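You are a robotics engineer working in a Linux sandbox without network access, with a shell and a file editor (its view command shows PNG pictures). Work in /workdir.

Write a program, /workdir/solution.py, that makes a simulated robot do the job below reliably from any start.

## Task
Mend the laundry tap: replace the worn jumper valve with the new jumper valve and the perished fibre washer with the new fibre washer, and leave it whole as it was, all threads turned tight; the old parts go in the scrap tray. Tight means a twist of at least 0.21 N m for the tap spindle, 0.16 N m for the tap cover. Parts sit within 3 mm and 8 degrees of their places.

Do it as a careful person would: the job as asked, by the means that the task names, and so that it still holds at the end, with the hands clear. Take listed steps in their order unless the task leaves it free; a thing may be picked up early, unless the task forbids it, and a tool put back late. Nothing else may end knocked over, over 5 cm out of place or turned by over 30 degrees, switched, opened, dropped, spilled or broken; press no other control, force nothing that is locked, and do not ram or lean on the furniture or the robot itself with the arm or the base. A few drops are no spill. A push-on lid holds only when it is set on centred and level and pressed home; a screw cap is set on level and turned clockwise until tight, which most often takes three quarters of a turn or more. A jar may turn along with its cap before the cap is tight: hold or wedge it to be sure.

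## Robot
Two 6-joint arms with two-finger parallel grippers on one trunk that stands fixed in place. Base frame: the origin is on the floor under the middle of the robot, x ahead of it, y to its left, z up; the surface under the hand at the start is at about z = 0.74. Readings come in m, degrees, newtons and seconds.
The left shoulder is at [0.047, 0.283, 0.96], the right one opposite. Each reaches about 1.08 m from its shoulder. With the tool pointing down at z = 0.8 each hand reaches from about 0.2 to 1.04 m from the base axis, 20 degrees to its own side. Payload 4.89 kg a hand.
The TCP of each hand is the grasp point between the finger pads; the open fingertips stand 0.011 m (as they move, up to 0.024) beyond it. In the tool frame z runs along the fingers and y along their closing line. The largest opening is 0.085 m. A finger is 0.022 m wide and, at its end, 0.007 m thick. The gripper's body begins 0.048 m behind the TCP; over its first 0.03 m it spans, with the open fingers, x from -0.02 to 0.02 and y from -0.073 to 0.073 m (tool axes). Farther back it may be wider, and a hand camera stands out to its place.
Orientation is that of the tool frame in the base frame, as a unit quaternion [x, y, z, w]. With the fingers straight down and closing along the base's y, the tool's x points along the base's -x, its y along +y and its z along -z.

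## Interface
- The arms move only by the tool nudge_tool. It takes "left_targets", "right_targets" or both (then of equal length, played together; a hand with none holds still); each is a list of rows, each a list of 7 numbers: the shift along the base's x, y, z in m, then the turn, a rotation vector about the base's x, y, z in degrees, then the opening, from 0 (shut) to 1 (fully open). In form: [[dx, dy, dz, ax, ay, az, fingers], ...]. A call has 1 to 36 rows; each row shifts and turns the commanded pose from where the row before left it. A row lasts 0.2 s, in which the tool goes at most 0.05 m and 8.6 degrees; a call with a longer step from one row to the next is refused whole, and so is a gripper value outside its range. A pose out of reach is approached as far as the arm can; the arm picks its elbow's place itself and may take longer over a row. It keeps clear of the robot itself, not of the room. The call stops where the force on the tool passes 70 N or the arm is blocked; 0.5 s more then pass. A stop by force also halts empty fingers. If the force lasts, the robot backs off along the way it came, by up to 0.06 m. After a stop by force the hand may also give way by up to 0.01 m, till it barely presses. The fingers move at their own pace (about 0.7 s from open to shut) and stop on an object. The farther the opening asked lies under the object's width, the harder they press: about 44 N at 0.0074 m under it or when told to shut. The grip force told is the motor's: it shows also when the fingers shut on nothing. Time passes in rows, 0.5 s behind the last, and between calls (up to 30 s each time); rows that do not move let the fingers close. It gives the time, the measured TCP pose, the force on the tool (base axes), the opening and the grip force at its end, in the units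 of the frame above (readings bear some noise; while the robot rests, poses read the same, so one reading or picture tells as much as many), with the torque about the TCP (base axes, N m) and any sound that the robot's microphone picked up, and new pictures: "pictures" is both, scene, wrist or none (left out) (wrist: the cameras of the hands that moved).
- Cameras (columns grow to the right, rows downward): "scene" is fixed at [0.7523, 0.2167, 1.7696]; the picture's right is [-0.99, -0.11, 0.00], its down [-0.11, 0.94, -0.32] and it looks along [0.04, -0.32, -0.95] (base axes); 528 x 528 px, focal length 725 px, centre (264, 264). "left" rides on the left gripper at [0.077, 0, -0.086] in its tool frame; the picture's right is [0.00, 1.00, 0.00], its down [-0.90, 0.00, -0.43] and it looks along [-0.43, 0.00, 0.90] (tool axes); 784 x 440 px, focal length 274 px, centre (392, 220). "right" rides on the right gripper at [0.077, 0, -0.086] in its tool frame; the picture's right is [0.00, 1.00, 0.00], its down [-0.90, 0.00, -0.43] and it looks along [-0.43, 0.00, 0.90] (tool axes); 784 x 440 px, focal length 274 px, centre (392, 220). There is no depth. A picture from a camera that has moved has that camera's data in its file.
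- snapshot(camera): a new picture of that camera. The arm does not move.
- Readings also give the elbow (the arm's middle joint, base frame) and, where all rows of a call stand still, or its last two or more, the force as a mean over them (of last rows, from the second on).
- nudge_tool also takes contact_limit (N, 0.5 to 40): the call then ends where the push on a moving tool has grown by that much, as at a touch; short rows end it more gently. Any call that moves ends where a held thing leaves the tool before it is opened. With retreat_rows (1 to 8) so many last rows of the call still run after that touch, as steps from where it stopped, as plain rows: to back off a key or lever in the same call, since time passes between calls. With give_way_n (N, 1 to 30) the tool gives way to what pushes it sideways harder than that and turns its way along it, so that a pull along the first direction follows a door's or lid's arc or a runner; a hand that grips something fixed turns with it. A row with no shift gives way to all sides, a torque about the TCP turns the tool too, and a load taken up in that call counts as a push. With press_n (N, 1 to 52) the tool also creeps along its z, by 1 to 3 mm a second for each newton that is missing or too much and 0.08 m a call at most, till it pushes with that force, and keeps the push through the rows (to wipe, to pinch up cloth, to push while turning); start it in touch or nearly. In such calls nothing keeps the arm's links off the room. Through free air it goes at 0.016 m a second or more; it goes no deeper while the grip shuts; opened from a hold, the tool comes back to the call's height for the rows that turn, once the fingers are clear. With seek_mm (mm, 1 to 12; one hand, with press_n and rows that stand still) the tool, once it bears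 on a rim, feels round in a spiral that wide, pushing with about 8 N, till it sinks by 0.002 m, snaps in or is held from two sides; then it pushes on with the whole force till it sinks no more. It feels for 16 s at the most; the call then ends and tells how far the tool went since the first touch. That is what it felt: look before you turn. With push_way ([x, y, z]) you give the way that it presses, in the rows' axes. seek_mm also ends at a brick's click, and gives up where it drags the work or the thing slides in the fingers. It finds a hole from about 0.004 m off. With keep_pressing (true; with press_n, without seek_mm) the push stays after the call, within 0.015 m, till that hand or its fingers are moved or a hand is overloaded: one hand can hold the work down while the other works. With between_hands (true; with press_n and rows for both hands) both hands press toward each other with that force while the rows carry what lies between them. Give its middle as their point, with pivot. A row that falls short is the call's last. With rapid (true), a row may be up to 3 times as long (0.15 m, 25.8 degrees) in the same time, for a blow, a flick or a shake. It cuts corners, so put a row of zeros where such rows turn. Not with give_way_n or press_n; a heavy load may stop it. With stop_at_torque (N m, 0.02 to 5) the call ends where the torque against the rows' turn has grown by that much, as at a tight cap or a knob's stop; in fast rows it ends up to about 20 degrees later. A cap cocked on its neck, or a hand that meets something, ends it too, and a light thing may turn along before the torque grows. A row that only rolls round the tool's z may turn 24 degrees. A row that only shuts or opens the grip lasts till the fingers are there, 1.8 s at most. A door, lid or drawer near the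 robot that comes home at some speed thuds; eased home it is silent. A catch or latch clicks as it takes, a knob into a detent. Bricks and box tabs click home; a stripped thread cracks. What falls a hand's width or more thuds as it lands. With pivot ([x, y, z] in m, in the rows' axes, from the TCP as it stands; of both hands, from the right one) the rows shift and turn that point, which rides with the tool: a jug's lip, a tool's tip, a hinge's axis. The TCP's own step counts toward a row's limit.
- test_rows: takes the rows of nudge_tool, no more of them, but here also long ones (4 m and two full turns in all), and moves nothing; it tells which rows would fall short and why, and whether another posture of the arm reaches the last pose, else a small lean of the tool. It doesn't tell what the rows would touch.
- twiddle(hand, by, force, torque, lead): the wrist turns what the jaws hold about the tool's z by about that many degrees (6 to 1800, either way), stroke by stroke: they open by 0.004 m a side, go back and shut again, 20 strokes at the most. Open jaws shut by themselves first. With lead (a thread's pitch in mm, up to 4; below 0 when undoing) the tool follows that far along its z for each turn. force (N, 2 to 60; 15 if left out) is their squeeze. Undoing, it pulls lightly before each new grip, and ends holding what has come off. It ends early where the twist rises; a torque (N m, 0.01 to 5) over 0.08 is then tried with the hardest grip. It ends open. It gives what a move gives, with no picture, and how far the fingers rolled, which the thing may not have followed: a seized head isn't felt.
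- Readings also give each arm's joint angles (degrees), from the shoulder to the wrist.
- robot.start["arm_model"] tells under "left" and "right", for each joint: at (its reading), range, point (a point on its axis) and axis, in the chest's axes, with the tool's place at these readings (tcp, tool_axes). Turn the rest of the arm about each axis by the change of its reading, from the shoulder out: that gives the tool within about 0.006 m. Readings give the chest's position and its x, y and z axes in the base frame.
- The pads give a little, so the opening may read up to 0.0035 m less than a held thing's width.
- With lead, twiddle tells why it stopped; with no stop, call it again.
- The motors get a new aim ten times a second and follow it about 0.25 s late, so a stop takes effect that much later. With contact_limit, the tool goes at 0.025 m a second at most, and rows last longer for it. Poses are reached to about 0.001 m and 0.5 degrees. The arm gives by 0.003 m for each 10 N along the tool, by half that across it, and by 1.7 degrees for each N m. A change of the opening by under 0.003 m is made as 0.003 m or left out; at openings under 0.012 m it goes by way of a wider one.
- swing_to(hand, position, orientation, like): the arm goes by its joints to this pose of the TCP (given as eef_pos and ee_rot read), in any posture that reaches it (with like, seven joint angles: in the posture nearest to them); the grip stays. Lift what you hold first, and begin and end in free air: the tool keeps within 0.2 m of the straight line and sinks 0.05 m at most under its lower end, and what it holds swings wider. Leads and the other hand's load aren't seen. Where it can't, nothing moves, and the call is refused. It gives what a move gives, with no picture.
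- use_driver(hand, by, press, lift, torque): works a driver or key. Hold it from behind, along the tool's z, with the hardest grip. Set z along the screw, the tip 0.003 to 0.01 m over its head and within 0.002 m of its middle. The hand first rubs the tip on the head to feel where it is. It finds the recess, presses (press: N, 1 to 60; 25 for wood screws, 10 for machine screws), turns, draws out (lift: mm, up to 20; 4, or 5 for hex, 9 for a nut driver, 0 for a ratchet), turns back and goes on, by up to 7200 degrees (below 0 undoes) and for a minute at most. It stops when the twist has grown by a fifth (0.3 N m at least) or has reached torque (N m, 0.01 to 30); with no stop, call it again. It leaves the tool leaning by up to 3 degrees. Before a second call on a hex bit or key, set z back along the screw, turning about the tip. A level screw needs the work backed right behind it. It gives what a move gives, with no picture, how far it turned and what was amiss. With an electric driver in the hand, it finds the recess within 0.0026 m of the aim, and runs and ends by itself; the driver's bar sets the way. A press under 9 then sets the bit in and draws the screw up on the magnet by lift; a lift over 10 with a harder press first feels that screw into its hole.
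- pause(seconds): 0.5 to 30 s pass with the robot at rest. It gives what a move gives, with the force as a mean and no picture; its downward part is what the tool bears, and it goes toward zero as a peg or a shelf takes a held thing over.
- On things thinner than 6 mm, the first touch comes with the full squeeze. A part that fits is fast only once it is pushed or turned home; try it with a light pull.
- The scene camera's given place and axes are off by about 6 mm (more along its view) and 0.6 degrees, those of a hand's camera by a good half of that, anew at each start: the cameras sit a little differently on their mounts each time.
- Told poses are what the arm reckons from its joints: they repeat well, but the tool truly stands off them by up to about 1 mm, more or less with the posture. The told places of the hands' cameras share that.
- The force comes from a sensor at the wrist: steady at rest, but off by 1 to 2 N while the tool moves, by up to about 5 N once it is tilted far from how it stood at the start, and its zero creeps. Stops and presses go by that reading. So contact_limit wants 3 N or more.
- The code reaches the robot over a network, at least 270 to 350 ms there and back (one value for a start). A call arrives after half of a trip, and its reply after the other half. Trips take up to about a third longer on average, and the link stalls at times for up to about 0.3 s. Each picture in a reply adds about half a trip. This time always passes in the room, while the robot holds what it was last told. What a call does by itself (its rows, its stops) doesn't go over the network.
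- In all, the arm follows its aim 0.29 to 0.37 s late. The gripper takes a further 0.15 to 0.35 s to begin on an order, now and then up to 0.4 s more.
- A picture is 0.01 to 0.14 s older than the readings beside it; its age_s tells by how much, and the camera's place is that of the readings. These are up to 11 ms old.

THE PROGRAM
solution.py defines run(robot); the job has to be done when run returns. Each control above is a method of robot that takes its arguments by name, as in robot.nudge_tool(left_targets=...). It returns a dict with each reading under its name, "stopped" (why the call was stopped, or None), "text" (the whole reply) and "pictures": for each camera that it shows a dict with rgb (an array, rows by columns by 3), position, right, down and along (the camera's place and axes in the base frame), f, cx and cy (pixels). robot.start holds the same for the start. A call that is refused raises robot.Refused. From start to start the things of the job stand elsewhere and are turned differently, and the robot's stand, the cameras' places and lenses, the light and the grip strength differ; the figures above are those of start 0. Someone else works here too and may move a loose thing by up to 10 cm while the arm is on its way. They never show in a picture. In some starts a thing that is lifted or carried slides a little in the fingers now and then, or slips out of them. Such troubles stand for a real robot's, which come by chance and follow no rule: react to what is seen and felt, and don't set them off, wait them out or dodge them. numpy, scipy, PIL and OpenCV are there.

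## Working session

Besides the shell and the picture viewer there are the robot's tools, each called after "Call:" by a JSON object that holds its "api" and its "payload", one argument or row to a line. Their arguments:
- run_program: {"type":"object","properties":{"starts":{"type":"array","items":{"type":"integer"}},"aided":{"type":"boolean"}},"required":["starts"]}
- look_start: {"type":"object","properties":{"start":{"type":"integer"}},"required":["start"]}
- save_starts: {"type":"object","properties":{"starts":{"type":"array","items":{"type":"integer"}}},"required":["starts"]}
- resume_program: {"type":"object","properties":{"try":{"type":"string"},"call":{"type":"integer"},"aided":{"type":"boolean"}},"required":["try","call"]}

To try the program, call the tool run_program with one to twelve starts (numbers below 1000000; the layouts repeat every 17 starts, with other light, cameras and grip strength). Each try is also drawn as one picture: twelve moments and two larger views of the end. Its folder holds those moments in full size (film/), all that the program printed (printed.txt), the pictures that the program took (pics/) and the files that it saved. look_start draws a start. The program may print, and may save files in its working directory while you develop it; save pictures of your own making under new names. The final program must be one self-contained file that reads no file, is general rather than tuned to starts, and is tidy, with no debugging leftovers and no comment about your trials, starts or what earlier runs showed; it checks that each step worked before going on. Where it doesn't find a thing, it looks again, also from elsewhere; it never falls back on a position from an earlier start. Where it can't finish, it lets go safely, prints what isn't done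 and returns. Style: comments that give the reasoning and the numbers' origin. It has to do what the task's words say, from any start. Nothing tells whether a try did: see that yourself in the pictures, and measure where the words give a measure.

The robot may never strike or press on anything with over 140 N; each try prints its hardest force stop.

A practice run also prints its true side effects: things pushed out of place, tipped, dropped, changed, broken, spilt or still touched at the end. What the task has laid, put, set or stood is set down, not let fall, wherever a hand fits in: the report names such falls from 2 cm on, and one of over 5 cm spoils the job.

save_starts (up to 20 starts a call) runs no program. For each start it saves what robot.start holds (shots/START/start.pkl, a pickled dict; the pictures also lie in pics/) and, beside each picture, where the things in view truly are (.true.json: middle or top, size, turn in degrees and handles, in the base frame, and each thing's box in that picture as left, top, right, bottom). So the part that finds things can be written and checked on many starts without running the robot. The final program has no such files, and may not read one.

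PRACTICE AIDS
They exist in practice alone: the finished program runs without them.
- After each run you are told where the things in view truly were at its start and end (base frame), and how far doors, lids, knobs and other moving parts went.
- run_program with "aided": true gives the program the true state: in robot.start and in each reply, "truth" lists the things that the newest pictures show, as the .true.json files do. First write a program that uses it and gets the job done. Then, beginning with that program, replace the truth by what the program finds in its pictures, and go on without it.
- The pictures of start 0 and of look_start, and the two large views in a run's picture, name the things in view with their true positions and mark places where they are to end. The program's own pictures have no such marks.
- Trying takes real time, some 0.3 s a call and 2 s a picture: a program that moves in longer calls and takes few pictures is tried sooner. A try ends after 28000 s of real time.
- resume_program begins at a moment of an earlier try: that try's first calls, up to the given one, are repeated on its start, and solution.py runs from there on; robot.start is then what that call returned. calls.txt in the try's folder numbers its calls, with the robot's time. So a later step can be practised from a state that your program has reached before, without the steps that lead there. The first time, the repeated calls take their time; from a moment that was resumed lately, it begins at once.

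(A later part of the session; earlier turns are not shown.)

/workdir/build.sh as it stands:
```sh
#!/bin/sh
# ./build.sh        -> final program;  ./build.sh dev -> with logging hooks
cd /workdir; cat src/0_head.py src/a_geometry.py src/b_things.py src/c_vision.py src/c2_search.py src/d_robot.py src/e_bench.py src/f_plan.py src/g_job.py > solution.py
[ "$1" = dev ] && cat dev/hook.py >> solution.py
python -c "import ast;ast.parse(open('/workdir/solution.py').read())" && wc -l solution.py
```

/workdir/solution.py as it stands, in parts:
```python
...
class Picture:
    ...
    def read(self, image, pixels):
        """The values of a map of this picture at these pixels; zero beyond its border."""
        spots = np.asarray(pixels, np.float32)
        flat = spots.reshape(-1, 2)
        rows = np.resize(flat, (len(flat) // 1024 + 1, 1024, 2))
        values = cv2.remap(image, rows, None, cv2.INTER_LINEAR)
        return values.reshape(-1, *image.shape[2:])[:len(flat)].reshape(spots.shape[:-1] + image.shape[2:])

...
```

```bash
cd /workdir; cat src/c2_search.py
```

```text
# ---------------------------------------------------------------- finding things

COLOUR_WEIGHT = 0.1     # for a small part, surface then counts about half as much as outline


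def grid(middle, reach, step):
    """Points in a box about `middle` that reaches that far to each side, as an array of x by y by z."""
    lines = [m + step * np.arange(-round(r / step), round(r / step) + 1) for m, r in zip(middle, reach)]
    return np.stack(np.meshgrid(*lines, indexing="ij", copy=False), -1, dtype=np.float32)


def votes(pictures, maps, points):
    """The mean of the maps at each point, over the pictures that show it, and how many those are."""
    total = count = 0
    for picture, image in zip(pictures, maps):
        seen = picture.read(np.dstack([image * picture.free, picture.free]), picture.project(points))
        total, count = total + seen[..., 0], count + seen[..., 1]
    return total / np.maximum(count, 0.5), count


def tones_at(pictures, points):
    return np.concatenate([p.read(p.tone(), p.project(points))[p.shows(points)] for p in pictures])


def guess_board_colour(pictures, middle, reach):
    """Tells the pictures the board's colour before its place is known: it is the bluest of the big lit surfaces."""
    tones = tones_at(pictures, grid(middle, (*reach, 0), 0.01).reshape(-1, 3))
    lit = tones[tones[:, 2] > np.percentile(tones[:, 2], 75) - 1]
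    for picture in pictures:
        picture.recolour(np.median(lit[lit[:, 0] <= np.median(lit[:, 0])], 0))


def place_by_colour(pictures, colour, inside, outside, middle, reach, yaws):
    """Where a big upright thing stands: its `inside` points have the colour and its `outside` points don't.

    Gives the pose and the difference between the two shares, which is near 1 for a good match.
    """
    maps = [picture.coloured(colour) for picture in pictures]
    for step in (8 * MM, 2 * MM):
        places, found = grid(middle, (*reach, 0), step).reshape(-1, 3), []
        for yaw in yaws:
            shares = [votes(pictures, maps, places[:, None] + np.float32(points @ turn(yaw * UP).T))[0].mean(1)
                      for points in (inside, outside)]
            contrast = shares[0] - shares[1]
            found.append((contrast.max(), yaw, places[contrast.argmax()]))
        contrast, yaw, middle = max(found, key=lambda entry: entry[0])
        reach, yaws = (10 * MM, 10 * MM), yaw + np.arange(-12, 13, 2)
    return Pose(turn(yaw * UP), np.array(middle, float)), contrast


def rectangle(length, width, height):
    """Points round a level rectangle with these measures in mm."""
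    side = np.linspace(-1, 1, 4, endpoint=False)
    corners = np.concatenate([[(s, -1), (1, s), (-s, 1), (-1, -s)] for s in side])
    return np.column_stack([corners * [length / 2, width / 2], np.full(len(corners), height)]) * MM


def nearest_views(pictures, point):
    return sorted((p for p in pictures if p.shows(point)), key=lambda p: np.linalg.norm(p.camera.p - point))[:3]


def colour_spots(pictures, part, points, allowed):
    """Of a grid's allowed points those, best first, round which most pictures agree on the part's colour."""
    maps = [cv2.dilate(picture.coloured(part.colour), np.ones((3, 3))) for picture in pictures]
    share, count = votes(pictures, maps, points[allowed])
    solid = np.zeros(allowed.shape, np.float32)
    solid[allowed] = np.clip(2 * share - 1, 0, 1) * np.clip(count - 1, 0, 2)
    size = part.shape.radius / np.linalg.norm(points[0, 0, 1] - points[0, 0, 0])
    dense = ndimage.gaussian_filter(solid, size / 2, mode="constant")
    peaks = (dense == ndimage.maximum_filter(dense, int(size) | 1)) & (dense > 0.01)
    return list(points[peaks][np.argsort(-dense[peaks])].astype(float))


def showing_faces(picture, shape, pose, others):
    """The middles of the shape's faces that show, and the area of each in pixels."""
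    middles, areas = pose(shape.faces[:, 0]), shape.faces[:, 1] @ pose.R.T
    to_camera = picture.camera.p - middles
    pixels = (areas * to_camera).sum(1) * picture.f ** 2 / np.linalg.norm(to_camera, axis=1) ** 3
    which = np.flatnonzero(pixels > 0)
    which = which[in_sight(picture, middles[which], [(shape, pose), *others])]
    return middles[which], pixels[which]


class Match(NamedTuple):
    outline: float          # pixels of outline in view
    edges: float            # the share of them that lie on an edge
    surface: float          # pixels of surface in view
    colour: float           # the share of them that have the colour

    @property
    def score(self):
        return self.outline * (self.edges - 0.25) + COLOUR_WEIGHT * self.surface * (self.colour - 0.5)


def match(pictures, shape, pose, others=(), colour=None):
    """How well the pictures bear a pose out."""
    outline, surface = np.zeros(2), np.zeros(2)
    for picture in pictures:
        points, normals, lengths = outline_points(picture, shape, pose, others)
        if len(points):
            outline += lengths.sum(), lengths @ edges_near(picture, picture.project(pose(points)), normals, 0.8)[1]
        if colour:
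            middles, areas = showing_faces(picture, shape, pose, others)
            surface += areas.sum(), areas @ picture.read(picture.coloured(colour), picture.project(middles))
    return Match(outline[0], outline[1] / max(outline[0], 1), surface[0], surface[1] / max(surface[0], 1))


def shift_scores(picture, shape, pose, reach, others, colour):
    """The score of a match, for each even shift of the shape within `reach` pixels."""
    scores = edge_scores(picture, shape, pose, reach, others)
    if colour:
        middles, areas = showing_faces(picture, shape, pose, others)
        coloured = slide(picture.coloured(colour), picture.project(middles), areas, reach)
        scores = scores + COLOUR_WEIGHT * (coloured - 0.5 * areas.sum())
    return scores


def is_still_at(picture, shape, pose, tolerance, others=(), colour=None):
    """False if the shape doesn't show within the tolerance of that pose, or shows far better beside it."""
    if outline_points(picture, shape, pose, others)[2].sum() < 40:
        return True     # hidden from here, so nothing speaks against it
    scores = shift_scores(picture, shape, pose, 24, others, colour)
    shifts = np.arange(-24, 25, 2) * picture.camera.inverse()(pose(shape.middle))[2] / picture.f
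    return scores[np.hypot(shifts[:, None], shifts) <= tolerance].max() > max(0.62 * scores.max(), 0)


def gap(points, bodies):
    """The least distance of the points from these (shape, pose) bodies, as far as it is under 0.1 m."""
    least = 0.1
    for shape, pose in bodies:
        local = pose.inverse()(points)
        near = local[np.linalg.norm(local - shape.middle, axis=-1) < shape.radius + least]
        least = min(least, shape.distance(near).min(initial=least))
    return least


def off_floor(points, floor):
    """The points, raised as far as needed for the floor under them not to count as being in their way."""
    return np.maximum(points, [-np.inf, -np.inf, floor + 6 * MM])


def refine(pictures, shape, pose, others=(), shift=(3, 3, 3), rotation=(8, 8, 8), **options):
    """The pose nearby that fits best, if it may stray by so many mm and degrees along the base's axes."""
    middle = pose(shape.middle)

    def placed(x):
        R = turn(x[3:]) @ pose.R
        return Pose(R, middle + x[:3] * MM - R @ shape.middle)

    return placed(align(pictures, shape, placed, np.maximum([*shift, *rotation], 1e-3), others, **options))


def orientations(part, step=18):
    """Orientations that cover every way in which the part can look different."""
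    tilts = np.arange(0, 181 if part.lying else 91, step)       # washer and handle look alike either way up
    rolls = np.arange(0, part.repeat, 20 if part.repeat == 60 else step) if part.repeat else [0]
    return [turn(bearing * UP) @ turn(tilt * Y) @ turn(roll * UP) for tilt in tilts for roll in rolls
            for bearing in np.linspace(0, 360, max(round(360 * np.sin(np.radians(tilt)) / step), 1), endpoint=False)]


def guesses(pictures, part, near, reach, others, floor):
    """Poses of the part within `reach` of a point, best first: each orientation is slid over each picture."""
    shape = part.shape
    middles = grid(near, [reach] * 3, 1.5 * MM).reshape(-1, 3)
    views = []
    for picture in pictures:
        shifts = np.round((picture.project(middles) - picture.project(near)) / 2).astype(int)
        span = abs(shifts).max()
        views.append((picture, 2 * span, (shifts + span) @ [1, 2 * span + 1]))
    found = []
    for R in orientations(part):
        pose = Pose(R, near - R @ shape.middle)
        total = sum(shift_scores(picture, shape, pose, span, others, part.colour).ravel()[index]
                    for picture, span, index in views)
        total = np.where(middles[:, 2] - near[2] + pose(shape.points)[:, 2].min() > floor - 4 * MM, total, -np.inf)
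        found.append((total.max(), pose.shifted(middles[total.argmax()] - near)))
    return [pose for _, pose in sorted(found, key=lambda entry: -entry[0])]


def recognise(pictures, part, near, others, floor, *known):
    """The pose of the part near a point that the pictures bear out best, or None."""
    shape = part.shape

    def is_clear(pose):
        points = pose(shape.points)
        return gap(points, others) > -4 * MM and points[:, 2].min() > floor - 6 * MM

    def best(poses, *rivals):
        poses = filter(is_clear, (refine(pictures, shape, pose, others) for pose in poses))
        return max([*rivals, *poses], key=lambda pose: match(pictures, shape, pose, others, part.colour).score,
                   default=None)

    reach = 15 * MM if known else max(15 * MM, 0.6 * shape.radius)     # a colour spot marks the bulk, not the middle
    pose = best(itertools.islice(filter(is_clear, guesses(pictures, part, near, reach, others, floor)), 8), *known)
    if pose is None or not part.lying:
        return pose
    # A part's widest place shows best, and would show much the same with the part turned over about it.
    radii = np.hypot(*shape.points[:, :2].T)
    widest = shape.points[radii > radii.max() - 0.5 * MM, 2].mean()
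    over = pose @ Pose(turn(180 * X), 2 * widest * UP)
    return best([refine(pictures, shape, over, others, blurs=(6, 5, 4, 3))], pose)


def calibrated(pictures, mount, tap):
    """The hand camera's true mount and the tap's place, from pictures all round the whole tap.

    As the hand turns, an error of the mount turns with it and one of the tap's place doesn't.
    """
    head = Shape(*mounted(BUTTON, HANDLE))
    whole = Shape(*mounted(BUTTON, HANDLE, COVER), *TAP_SHAPE.lathes)
    middle, reach, seen = tap(head.middle), 30, []
    for picture in pictures:
        picture.remount(mount)
        scores = edge_scores(picture, head, tap, reach)
        seen.append(picture.project(middle) + 2 * np.array(np.unravel_index(scores.argmax(), scores.shape))[::-1] - reach)

    def mount_at(x):
        return Pose(turn(x[:3]) @ mount.R, mount.p + x[3:6] * MM)

    def tap_at(x):
        return Pose(turn(x[8] * UP) @ tap.R, tap.p + np.append(x[6:8], 0) * MM)

    def misfit(x):
        return np.concatenate([x / [0.5, 0.5, 0.5, 5, 5, 5, 20, 20, 5]] + [
            picture.pixels((picture.told @ mount_at(x)).inverse()(tap_at(x)(head.middle))) - pixel
            for picture, pixel in zip(pictures, seen)])

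    rough = least_squares(misfit, np.zeros(9), loss="soft_l1").x
    x = rough + align(pictures, whole, lambda x: tap_at(rough + x), [1, 1, 1, 5, 5, 5, 5, 5, 5],
                      blurs=(3, 2, 2, 1.4, 1.4, 1, 1, 0.7, 0.7), remounted=lambda x: mount_at(rough + x))
    return mount_at(x), tap_at(x), match(pictures, whole, tap_at(x))


class Ground:
    """The bench from above: where the board is bare, and where something bulky stands that isn't of the job."""
    STEP = 3 * MM

    def __init__(self, pictures, tap, known):
        self.points = grid(tap.p - [0.14, 0.03, 0], (0.36, 0.27, 0), self.STEP)[:, :, 0]
        self.middle, self.radius = self.points.mean((0, 1)), 0.5
        self.z = tap.p[2]
        bare, seen = votes(pictures, [picture.coloured("board") for picture in pictures], self.points)
        edgy = votes(pictures, [abs(picture.edges) for picture in pictures], self.points)[0]
        # The table has nearly the board's colour, so the board is the smooth stretch round the tap.
        stretches = ndimage.label((bare > 0.6) & (edgy < 0.2) & (seen > 1.5))[0]
        around = np.bincount(stretches[self.cells(tap(rectangle(200, 160, 0)))], minlength=2)
        stretch = stretches == 1 + around[1:].argmax()
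        self.room = ndimage.distance_transform_edt(np.pad(stretch, 1))[1:-1, 1:-1] * self.STEP
        # The board's edge is a step for what falls on the table; the stretch ends about 4 mm inside it.
        corners = cv2.boxPoints(cv2.minAreaRect(cv2.findNonZero(np.uint8(stretch))))
        beside = cv2.fillConvexPoly(np.ones(stretch.shape, np.uint8), np.int32(np.round(corners)), 0)
        self.off_board = np.maximum(ndimage.distance_transform_edt(beside) * self.STEP - 4 * MM, 0)
        covered = (bare < 0.15) & (seen > 0.5)
        for shape, pose in known:
            covered &= shape.distance(pose.inverse()(self.points)) > 15 * MM
        # Only what is over 6 cm across counts: the parts themselves are smaller.
        self.clear = ndimage.distance_transform_edt(~ndimage.binary_opening(covered, np.ones((21, 21)))) * self.STEP

    def cells(self, points):
        index = np.round((points - self.points[0, 0])[..., :2] / self.STEP).astype(int)
        return tuple(np.moveaxis(np.clip(index, 0, np.array(self.points.shape[:2]) - 1), -1, 0))

    def distance(self, points):
        """From the board or a bulky thing. The heights of those can't be seen this way; 45 mm is a low basket's."""
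        cells, height = self.cells(points), points[..., 2] - self.z
        return np.minimum(np.hypot(self.off_board[cells], np.maximum(height, 0)),
                          np.hypot(self.clear[cells], np.maximum(height - 45 * MM, 0)))
```

```bash
cd /workdir; cat src/f_plan.py
```

```text
# ---------------------------------------------------------------- choosing grips and places

MOST_LEAN = 62          # degrees; beyond it the gripper's body comes down on the board
HAND_ROOM = 40 * MM    # what a slanting hand needs beside a part
STANDING = (0, 12)      # tilts to stand a part down at; from 12 degrees each tips onto its foot by itself


class Grip(NamedTuple):
    tool: Pose          # where the hand closes
    held: Pose          # the part, in tool axes
    pitch: float        # the tool's angle from the part's axis, about the closing line
    width: float
    opening: float


def cheapest(options, room_for):
    """Of (cost, option) pairs the best that leaves 1 mm of room; each mm short of 6 adds to the cost."""
    best, least = None, np.inf
    for cost, option in sorted(options, key=lambda entry: entry[0]):
        if cost >= least:
            break
        room = room_for(option) / MM
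        cost += 2 * max(6 - room, 0)
        if room > 1 and cost < least:
            best, least = option, cost
    return best


class Planner:
    """Finds grips and set-downs that keep hand and arm off everything on the bench."""

    def __init__(self, bench):
        self.bench = bench
        self.failed = []        # tool poses at which the hand met something unforeseen

    def shyness(self, tool):
        """The cost of going again where the hand has been to no avail."""
        return 10 * sum(np.linalg.norm(tool.p - other.p) < 0.02 and np.linalg.norm(turn_between(tool.R, other.R)) < 25
                        for other in self.failed)

    def floor(self, part, pose):
        """How low the fingertips can go at the part: they can't follow a valve past the washer into the bore."""
        if part.shape is VALVE_SHAPE and self.bench.on_tap(pose):
            return self.bench.z + OLD_WASHER.seat + OLD_WASHER.band[1]
        return self.bench.floor_under(part, pose)

    def grips(self, part, pose, yaw, slanting):
        """(cost, grip) for the square grips, from straight along the part's axis, and perhaps slanting ones.

        Costs are about a point for each ten degrees of lean.
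        """
        if part.repeat:
            frame, rolls = pose, range(0, 360, 30 if part is SPINDLE and pose.tilt > 45 else part.repeat)
        else:       # a round part may be turned about its axis till its y is level
            bearing = pose.bearing if 1 < pose.tilt < 179 else 0
            frame, rolls = Pose(turn(bearing * UP) @ turn(pose.tilt * Y), pose.p), range(0, 360, 15)
        band, floor = np.outer(np.arange(*part.band, 0.5 * MM), UP), self.floor(part, pose)
        for roll, pitch in itertools.product(rolls, range(-180, 180, 6) if slanting else [0]):
            R = turn((roll + 90) * UP) @ turn(pitch * Y) @ DOWN     # at no roll the fingers close along its x
            tool_yaw, lean = yaw_and_lean(frame.R @ R)
            if np.linalg.norm(lean) > MOST_LEAN or abs(tool_yaw) > YAW_LIMIT + 2:
                continue
            width = part.width / np.cos(np.radians(wrapped(roll, part.repeat or 15)))
            tip = tip_reach(width)
            places = [(0, (part.tips + tip) * UP)] if pitch == 0 else []
            if slanting:
                places += [(12 + abs(across) / 4, along * UP - R @ [across * MM, 0, tip - 12 * MM])
                           for along in np.linspace(*part.band, 6)[1:-1] for across in (0, -6, 6)]
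            for (cost, p), margin in itertools.product(places, (16, 9)):
                # The hand goes only as deep as the floor lets it.
                tool, tips = frame @ Pose(R, p), np.concatenate([finger_blocks(w)[:2, :4] for w in (width, width + margin * MM)])
                tool = tool.shifted(tool.axis * max(floor + 0.5 * MM - tool(tips)[..., 2].min(), 0) / tool.axis[2])
                held = tool.inverse() @ frame
                x, _, z = held(band).T
                touching = ((abs(x) < 10.5 * MM) & (z < tip) & (z > tip - 34 * MM)).sum() * 0.5     # mm of its side
                if touching >= min(7, 0.6 * np.ptp(part.band) / MM):
                    cost += (40 / touching + np.linalg.norm(lean) / 10 + abs(tool_yaw - yaw) / 60 + (16 - margin) / 4
                             + self.shyness(tool))
                    yield cost, Grip(tool, tool.inverse() @ pose, pitch, width, width + margin * MM)

    def backed_off(self, part, grip, tool):
        """The tool drawn back along its axis till the open fingers are 12 mm clear of the part."""
        return tool.shifted(-tool.axis * (tip_reach(grip.opening) - grip.held(part.shape.points)[:, 2].min() + 12 * MM))

    def hand_room(self, part, grip, tool, floor):
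        """The least gap to other things as the hand comes down and in to that pose, and closes."""
        wide, shut = tool(hand_points(grip.opening)), tool(hand_points(grip.width + 1 * MM))
        if shut[:, 2].min() < floor + 0.3 * MM or wide[:, 2].min() < floor + 0.3 * MM:
            return 0
        back = self.backed_off(part, grip, tool).p - tool.p
        way = np.array([back * s for s in (0.2, 0.4, 0.7, 1)] + [back + UP * z for z in (0.02, 0.05, 0.1)])
        obstacles, room = self.bench.obstacles(part), np.inf
        for points in (np.concatenate([wide, shut]), wide + way[:, None]):
            room = min(room, gap(off_floor(points, floor), obstacles))
            if room < 1 * MM:
                return 0
        return min(room, self.arm_room(tool.shifted(back), tool))

    def arm_room(self, entry, tool):
        """The arm's least gap at that pose, and high above the place from which the hand comes in."""
        return min(map(self.bench.arm_gap, (tool, Pose(entry.R, at_height(entry.p, self.bench.high)))))

    def grip_room(self, part, grip):
        own, pose = [(part.shape, grip.held)], grip.tool @ grip.held
        # Only the pads may meet the part, and on their way in they have to pass its wider places.
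        if gap(hand_points(grip.width + 2 * MM), own) < 0.2 * MM:
            return 0
        passing = gap(hand_points(grip.opening) - np.outer(np.arange(0, 30, 6) * MM, UP)[:, None], own)
        return min(1.5 * passing, self.hand_room(part, grip, grip.tool, self.floor(part, pose)))

    def square_grip(self, part, pose, yaw):
        return cheapest(self.grips(part, pose, yaw, False), lambda grip: self.grip_room(part, grip))

    def leans(self, grip, tilt):
        """The leans of the tool that would leave the held part at that tilt."""
        return [lean for lean in {wrapped(grip.pitch + tilt), wrapped(grip.pitch - tilt)} if abs(lean) <= MOST_LEAN]

    def set_down(self, part, grip, tilt, spots, bearing=None):
        """The tool's pose for setting the held part down at that tilt on one of the spots (best first), or None.

        A bearing says which way the top of a lying part is to point.
        """
        options = []
        for lean in self.leans(grip, tilt):
            leant = Pose(turn(lean * Y) @ DOWN) @ grip.held
            # The fingertips reach a little past a washer, and are then the first to come down.
            lowest = leant(part.shape.points)[:, 2].min() if grip.pitch else -max(grip.held.p[2], tip_reach(grip.width))
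            for heading in range(-180, 180, 15) if bearing is None else [wrapped(bearing - leant.bearing)]:
                R, foot = turn(heading * UP) @ turn(lean * Y) @ DOWN, turn(heading * UP) @ at_height(leant(part.shape.middle), lowest)
                options += [(abs(heading) / 60 + rank + self.shyness(Pose(R, spot - foot)), (Pose(R, spot - foot), spot[2]))
                            for rank, spot in enumerate(spots)]

        def room_for(option):
            tool, floor = option
            room = gap(off_floor((tool @ grip.held)(part.shape.points), floor), self.bench.obstacles(part))
            return min(room + 2 * MM, self.hand_room(part, grip, tool.shifted(1 * MM * UP), floor)) if room > 1 * MM else 0

        best = cheapest(options, room_for)
        return best and best[0]

    def transfer(self, part, pose, yaw, tilts, spots, bearing=None):
        """A grip and a set-down that leave the part at the first of these tilts that can be reached, or None."""
        square = self.square_grip(part, pose, yaw) if pose.tilt < 1 and tilts[0] == 0 else None
        place = square and self.set_down(part, square, 0, spots)
        if place:
            return square, place
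        grips = list(self.grips(part, pose, yaw, True))
        for tilt in tilts:
            def room_for(grip):
                room = self.grip_room(part, grip)
                return room if room > 1 * MM and self.set_down(part, grip, tilt, spots, bearing) else 0

            grip = cheapest([(cost + min(map(abs, self.leans(grip, tilt))) / 10, grip)
                             for cost, grip in grips if self.leans(grip, tilt)], room_for)
            if grip:
                return grip, self.set_down(part, grip, tilt, spots, bearing)
        return None

    def lay_downs(self, part, spots):
        """The (spot, bearing) pairs at which the part, laid on its side, could be stood up in one go."""
        # The hand comes from the part's top, so that best points to the robot or over the table's edge.
        for spot, bearing in itertools.product(spots[:4], (120, 180, 75)):
            R = turn(bearing * UP) @ turn(part.lying * Y)
            laid = Pose(R, spot - at_height(R @ part.shape.middle, (part.shape.points @ R[2]).min()))
            if self.transfer(part, laid, 0, STANDING, spots):
                yield spot, bearing

    def stand_up(self, part, pose, yaw, away_from=()):
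        """A transfer that stands the part on the board, or else lays it where a second one can; or None."""
        spots = [spot for spot in self.board_spots(part, pose.tilt < 1)
                 if gap(spot[None], away_from) > part.width / 2 + HAND_ROOM + 5 * MM]
        plan = self.transfer(part, pose, yaw, STANDING, spots)
        if plan or not part.lying:
            return plan
        # One that stands on its head likewise tips the last 12 degrees onto its side.
        tilts = [part.lying, part.lying + 12] if pose.tilt > 135 else [part.lying]
        plans = (self.transfer(part, pose, yaw, tilts, [spot], bearing) for spot, bearing in self.lay_downs(part, spots))
        return next(filter(None, itertools.islice(plans, 5)), None)

    def ways_out(self, part, pose, floor):
        """The shifts that would slide the part past its neighbours to more room, each with the room gained."""
        bench = self.bench
        points, obstacles = off_floor(pose(part.shape.points), floor), bench.obstacles(part)

        def room(shift):
            above = Pose(DOWN, points.mean(0) + shift + 20 * MM * UP)
            return min(gap(points + shift, bench.bodies(part)), 25 * MM) + 6 * MM * (bench.arm_gap(above) > 0)

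        closest = min(gap(points, obstacles), 0) - 0.5 * MM
        for heading, length in itertools.product(range(0, 360, 15), (0.02, 0.045, 0.08)):
            shift = turn(heading * UP) @ X * length
            free = all(gap(points + shift * share, obstacles) > closest for share in np.linspace(0.1, 1, 7))
            # The table ends just beyond the board's left edge.
            brink = shift[1] > 1 * MM and bench.ground.off_board[bench.ground.cells(pose.p + shift + 0.05 * Y)] > 0
            if free and not brink and room(shift) > room(0) + 3 * MM:
                yield shift, room(shift) - room(0)

    def shove(self, part, pose):
        """Where to put the shut fingertips and how to shift them to push the part out of a corner, or None."""
        floor, middle = self.bench.floor_under(part, pose), pose(part.shape.middle)
        obstacles, fingers = self.bench.obstacles(part), hand_points(0)
        leans = [np.zeros(3)] + [turn(bearing * UP) @ X * 30 for bearing in range(0, 360, 60)]
        options = []
        for shift, gain in self.ways_out(part, pose, floor):
            way = unit(shift)
            back = ((middle - pose(part.shape.points)) @ way).max() + 4 * MM
            for yaw, lean, aside in itertools.product(range(-150, 151, 30), leans, (0, -7, 7)):
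                R = attitude(yaw, lean)
                tips = finger_blocks(0)[:2, :4].reshape(-1, 3) @ R.T
                spot = middle - (back + ((tips - tips.mean(0)) @ way).max()) * way + aside * MM * np.cross(UP, way)
                tool = Pose(R, at_height(spot - tips.mean(0), floor + 1 * MM - tips[:, 2].min()))
                cost = (np.linalg.norm(lean) / 10 + abs(yaw) / 60 + abs(aside) / 2 + self.shyness(tool)
                        + (np.linalg.norm(shift) / 10 - gain / 2) / MM)
                options.append((cost, (tool, shift + 4 * MM * way)))

        def room_for(option):
            tool, shift = option
            start, room = tool(fingers), np.inf
            down = start + np.outer((0.02, 0.05, 0.1), UP)[:, None]
            for points in (start, down, start + np.outer((0.25, 0.5, 0.75, 1), shift)[:, None]):
                room = min(room, gap(off_floor(points, floor), obstacles))
                if room < 1 * MM:
                    return 0
            return min(room, gap(np.vstack([start, *down]), [(part.shape, pose)]) * 2, self.arm_room(tool, tool))

        return cheapest(options, room_for)

    def board_spots(self, part, upright):
        """Roomy places on the bare board, well apart; the best one first."""
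        bench, ground = self.bench, self.bench.ground
        room = np.min([ground.room + 15 * MM] + [shape.distance(pose.inverse()(ground.points + 3 * MM * UP))
                                                 for shape, pose in bench.bodies(part)], axis=0)
        # Parked parts keep near the tap and off the table's edge; a slanting hand wants just that side free.
        size, best = (part.width / 2 + 30 * MM, [-0.1, -0.1, 0]) if upright else (0.07, [-0.16, 0.06, 0])
        worth = np.minimum(room, size) - 0.05 * np.linalg.norm(ground.points - bench.tap.p - best, axis=-1)
        worth[(np.minimum(room, ground.room) < part.width / 2 + 3 * MM) | (ground.points[..., 0] > bench.tap.p[0] + 0.02)] = -1
        spots = []
        while len(spots) < 8 and worth.max() > -1:
            spots.append(at_height(ground.points.reshape(-1, 3)[worth.argmax()], bench.z))
            worth[np.linalg.norm(ground.points - spots[-1], axis=-1) < 0.04] = -1
        return spots

    def tray_spots(self, part):
        """Places in the tray's two halves, the one that is farther from what lies there first."""
        spots = self.bench.tray(np.outer((-24, 24, -12, 12) if part is OLD_WASHER else (30, -30, 15, -15), Y) * MM + TRAY_FLOOR * UP)
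        there = [(p.shape, pose) for p, pose in self.bench.places.items() if p is not part]
        return sorted(spots, key=lambda spot: -min(gap(spot[None], there), 0.04))
```

```bash
cd /workdir; cp -r src /tmp/src_bak_2000; cat dev/sub.py; awk 'length>120 {print FILENAME":"FNR": "length}' src/*.py | wc -l; awk 'length>120 {print FILENAME":"FNR": "$0}' src/*.py; ./build.sh; cat > dev/unused.py <<'E'
import ast,collections,re
src=open('/workdir/solution.py').read(); t=ast.parse(src)
uses=collections.Counter()
for n in ast.walk(t):
    if isinstance(n,ast.Name) and isinstance(n.ctx,ast.Load): uses[n.id]+=1
    if isinstance(n,ast.Attribute) and isinstance(n.ctx,ast.Load): uses[n.attr]+=1
for n in ast.walk(t):
    if isinstance(n,(ast.FunctionDef,ast.ClassDef)) and not uses[n.name] and not n.name.startswith('__'): print('unused def',n.name)
    if isinstance(n,ast.Attribute) and isinstance(n.ctx,ast.Store) and not uses[n.attr]: print('unused attr',n.attr)
    if isinstance(n,(ast.Import,ast.ImportFrom)):
        for a in n.names:
            if not uses[a.asname or a.name]: print('unused import',a.name)
    if isinstance(n,ast.FunctionDef):
        L={m.id for m in ast.walk(n) if isinstance(m,ast.Name) and isinstance(m.ctx,ast.Load)}
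        S={m.id for m in ast.walk(n) if isinstance(m,ast.Name) and isinstance(m.ctx,ast.Store)}|{a.arg for a in n.args.args}
        for v in S-L-{'_','self'}: print('unused var',n.name,v)
for n in t.body:
    if isinstance(n,ast.Assign):
        for m in ast.walk(n):
            if isinstance(m,ast.Name) and isinstance(m.ctx,ast.Store) and not uses[m.id]: print('unused const',m.id)
E
python dev/unused.py; cp solution.py /tmp/sol_before_tidy.py
```

```text
def sub(f,a,b):
    f='/workdir/src/'+f+'.py'; s=open(f).read(); assert s.count(a)==1,(f,a,s.count(a)); open(f,'w').write(s.replace(a,b))
def between(f,a,b,new):
    f='/workdir/src/'+f+'.py'; s=open(f).read(); assert s.count(a)==1,(f,a,s.count(a)); i=s.index(a); j=s.index(b,i+1) if b else len(s); open(f,'w').write(s[:i]+new+s[j:])
23
src/b_things.py:26:                   Lathe([(0, 22), (27.5, 22), (27.5, 27), (19, 27.5), (19, 60), (27, 60), (27, 66), (20, 66), (20, 74.5),
src/b_things.py:56: BUTTON = part_in_mm("tap button", Shape(Lathe([(0, 8), (3, 8), (3, 0), (8.2, 0), (8.8, 1.4), (9, 3), (9, 9), (8.8, 10.6), (8.2, 12), (0, 12)], 24)),
src/b_things.py:61: COVER = part_in_mm("tap cover", Shape(Lathe([(21.5, 0), (26, 0), (26, 37), (23.5, 38), (23.5, 42), (17, 42), (17, 46), (10.5, 46),
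src/b_things.py:64: SPINDLE = part_in_mm("tap spindle", Shape(Lathe([(0, 27), (4, 27), (4, 0), (9.5, 0), (9.5, 40), (4.6, 40), (4.6, 61), (2.7, 61), (2.7, 67),
src/c2_search.py:217:         seen.append(picture.project(middle) + 2 * np.array(np.unravel_index(scores.argmax(), scores.shape))[::-1] - reach)
src/d_robot.py:62:         if (abs(joints - self.range.mean(1)) > np.ptp(self.range, axis=1) / 2 - 5).any() or not 25 < abs(joints[4]) < 155:
src/d_robot.py:107:         way = [Pose(attitude(y, lean), start.p) for y in np.linspace(yaw, rolled, int(np.ceil(abs(rolled - yaw) / 23.5)) + 1)]
src/d_robot.py:108:         way += [Pose(attitude(rolled + s * (end_yaw - rolled), lean + s * (end_lean - lean)), start.p + s * (end.p - start.p))
src/e_bench.py:100:         poses = [refine(pictures, TAP_SHAPE, Pose(turn(half * UP) @ pose.R, pose.p), shift=(6, 6, 0), rotation=(0, 0, 6),
src/e_bench.py:116:         stops = [(-32, -2, 0), (-22, -9, 0), (-14, 4, 0), (-4, -9, 0), (-3, 5, 0), (2, -3, 0), (-2, -3, 100), (-20, -3, 100)]
src/e_bench.py:117:         return self.pictures_from([Pose(attitude(yaw + 45 * side), at_height(self.tap.p + [x / 100, y / 100 + 0.03 * side, 0],
src/e_bench.py:118:                                                                               self.high + 0.01)) for x, y, yaw in stops])
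src/e_bench.py:123:         tray, contrast = place_by_colour(pictures, "yellow", np.concatenate([rectangle(84, 114, 20), rectangle(50, 70, 5)]),
src/e_bench.py:275:             if not self.on_tap(pose) and not self.seen_in(views, part, refine(views, part.shape, pose, self.bodies(part)), 0.28):
src/e_bench.py:331:                 poses = [refine(pictures, TRAY_SHAPE, Pose(self.tray.R, at_height(self.tray.p, z)), others, (4, 4, 0), (0, 0, 4))
src/f_plan.py:73:                 tool, tips = frame @ Pose(R, p), np.concatenate([finger_blocks(w)[:2, :4] for w in (width, width + margin * MM)])
src/f_plan.py:131:                 R, foot = turn(heading * UP) @ turn(lean * Y) @ DOWN, turn(heading * UP) @ at_height(leant(part.shape.middle), lowest)
src/f_plan.py:132:                 options += [(abs(heading) / 60 + rank + self.shyness(Pose(R, spot - foot)), (Pose(R, spot - foot), spot[2]))
src/f_plan.py:138:             return min(room + 2 * MM, self.hand_room(part, grip, tool.shifted(1 * MM * UP), floor)) if room > 1 * MM else 0
src/f_plan.py:179:         plans = (self.transfer(part, pose, yaw, tilts, [spot], bearing) for spot, bearing in self.lay_downs(part, spots))
src/f_plan.py:238:         worth[(np.minimum(room, ground.room) < part.width / 2 + 3 * MM) | (ground.points[..., 0] > bench.tap.p[0] + 0.02)] = -1
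src/f_plan.py:247:         spots = self.bench.tray(np.outer((-24, 24, -12, 12) if part is OLD_WASHER else (30, -30, 15, -15), Y) * MM + TRAY_FLOOR * UP)
src/g_job.py:363:                 + [(f"check that the {part.name} is in the tray", part, self.is_scrapped, self.scrap) for part in SCRAP])
1830 solution.py
unused def on_level
unused var is_aside part
```

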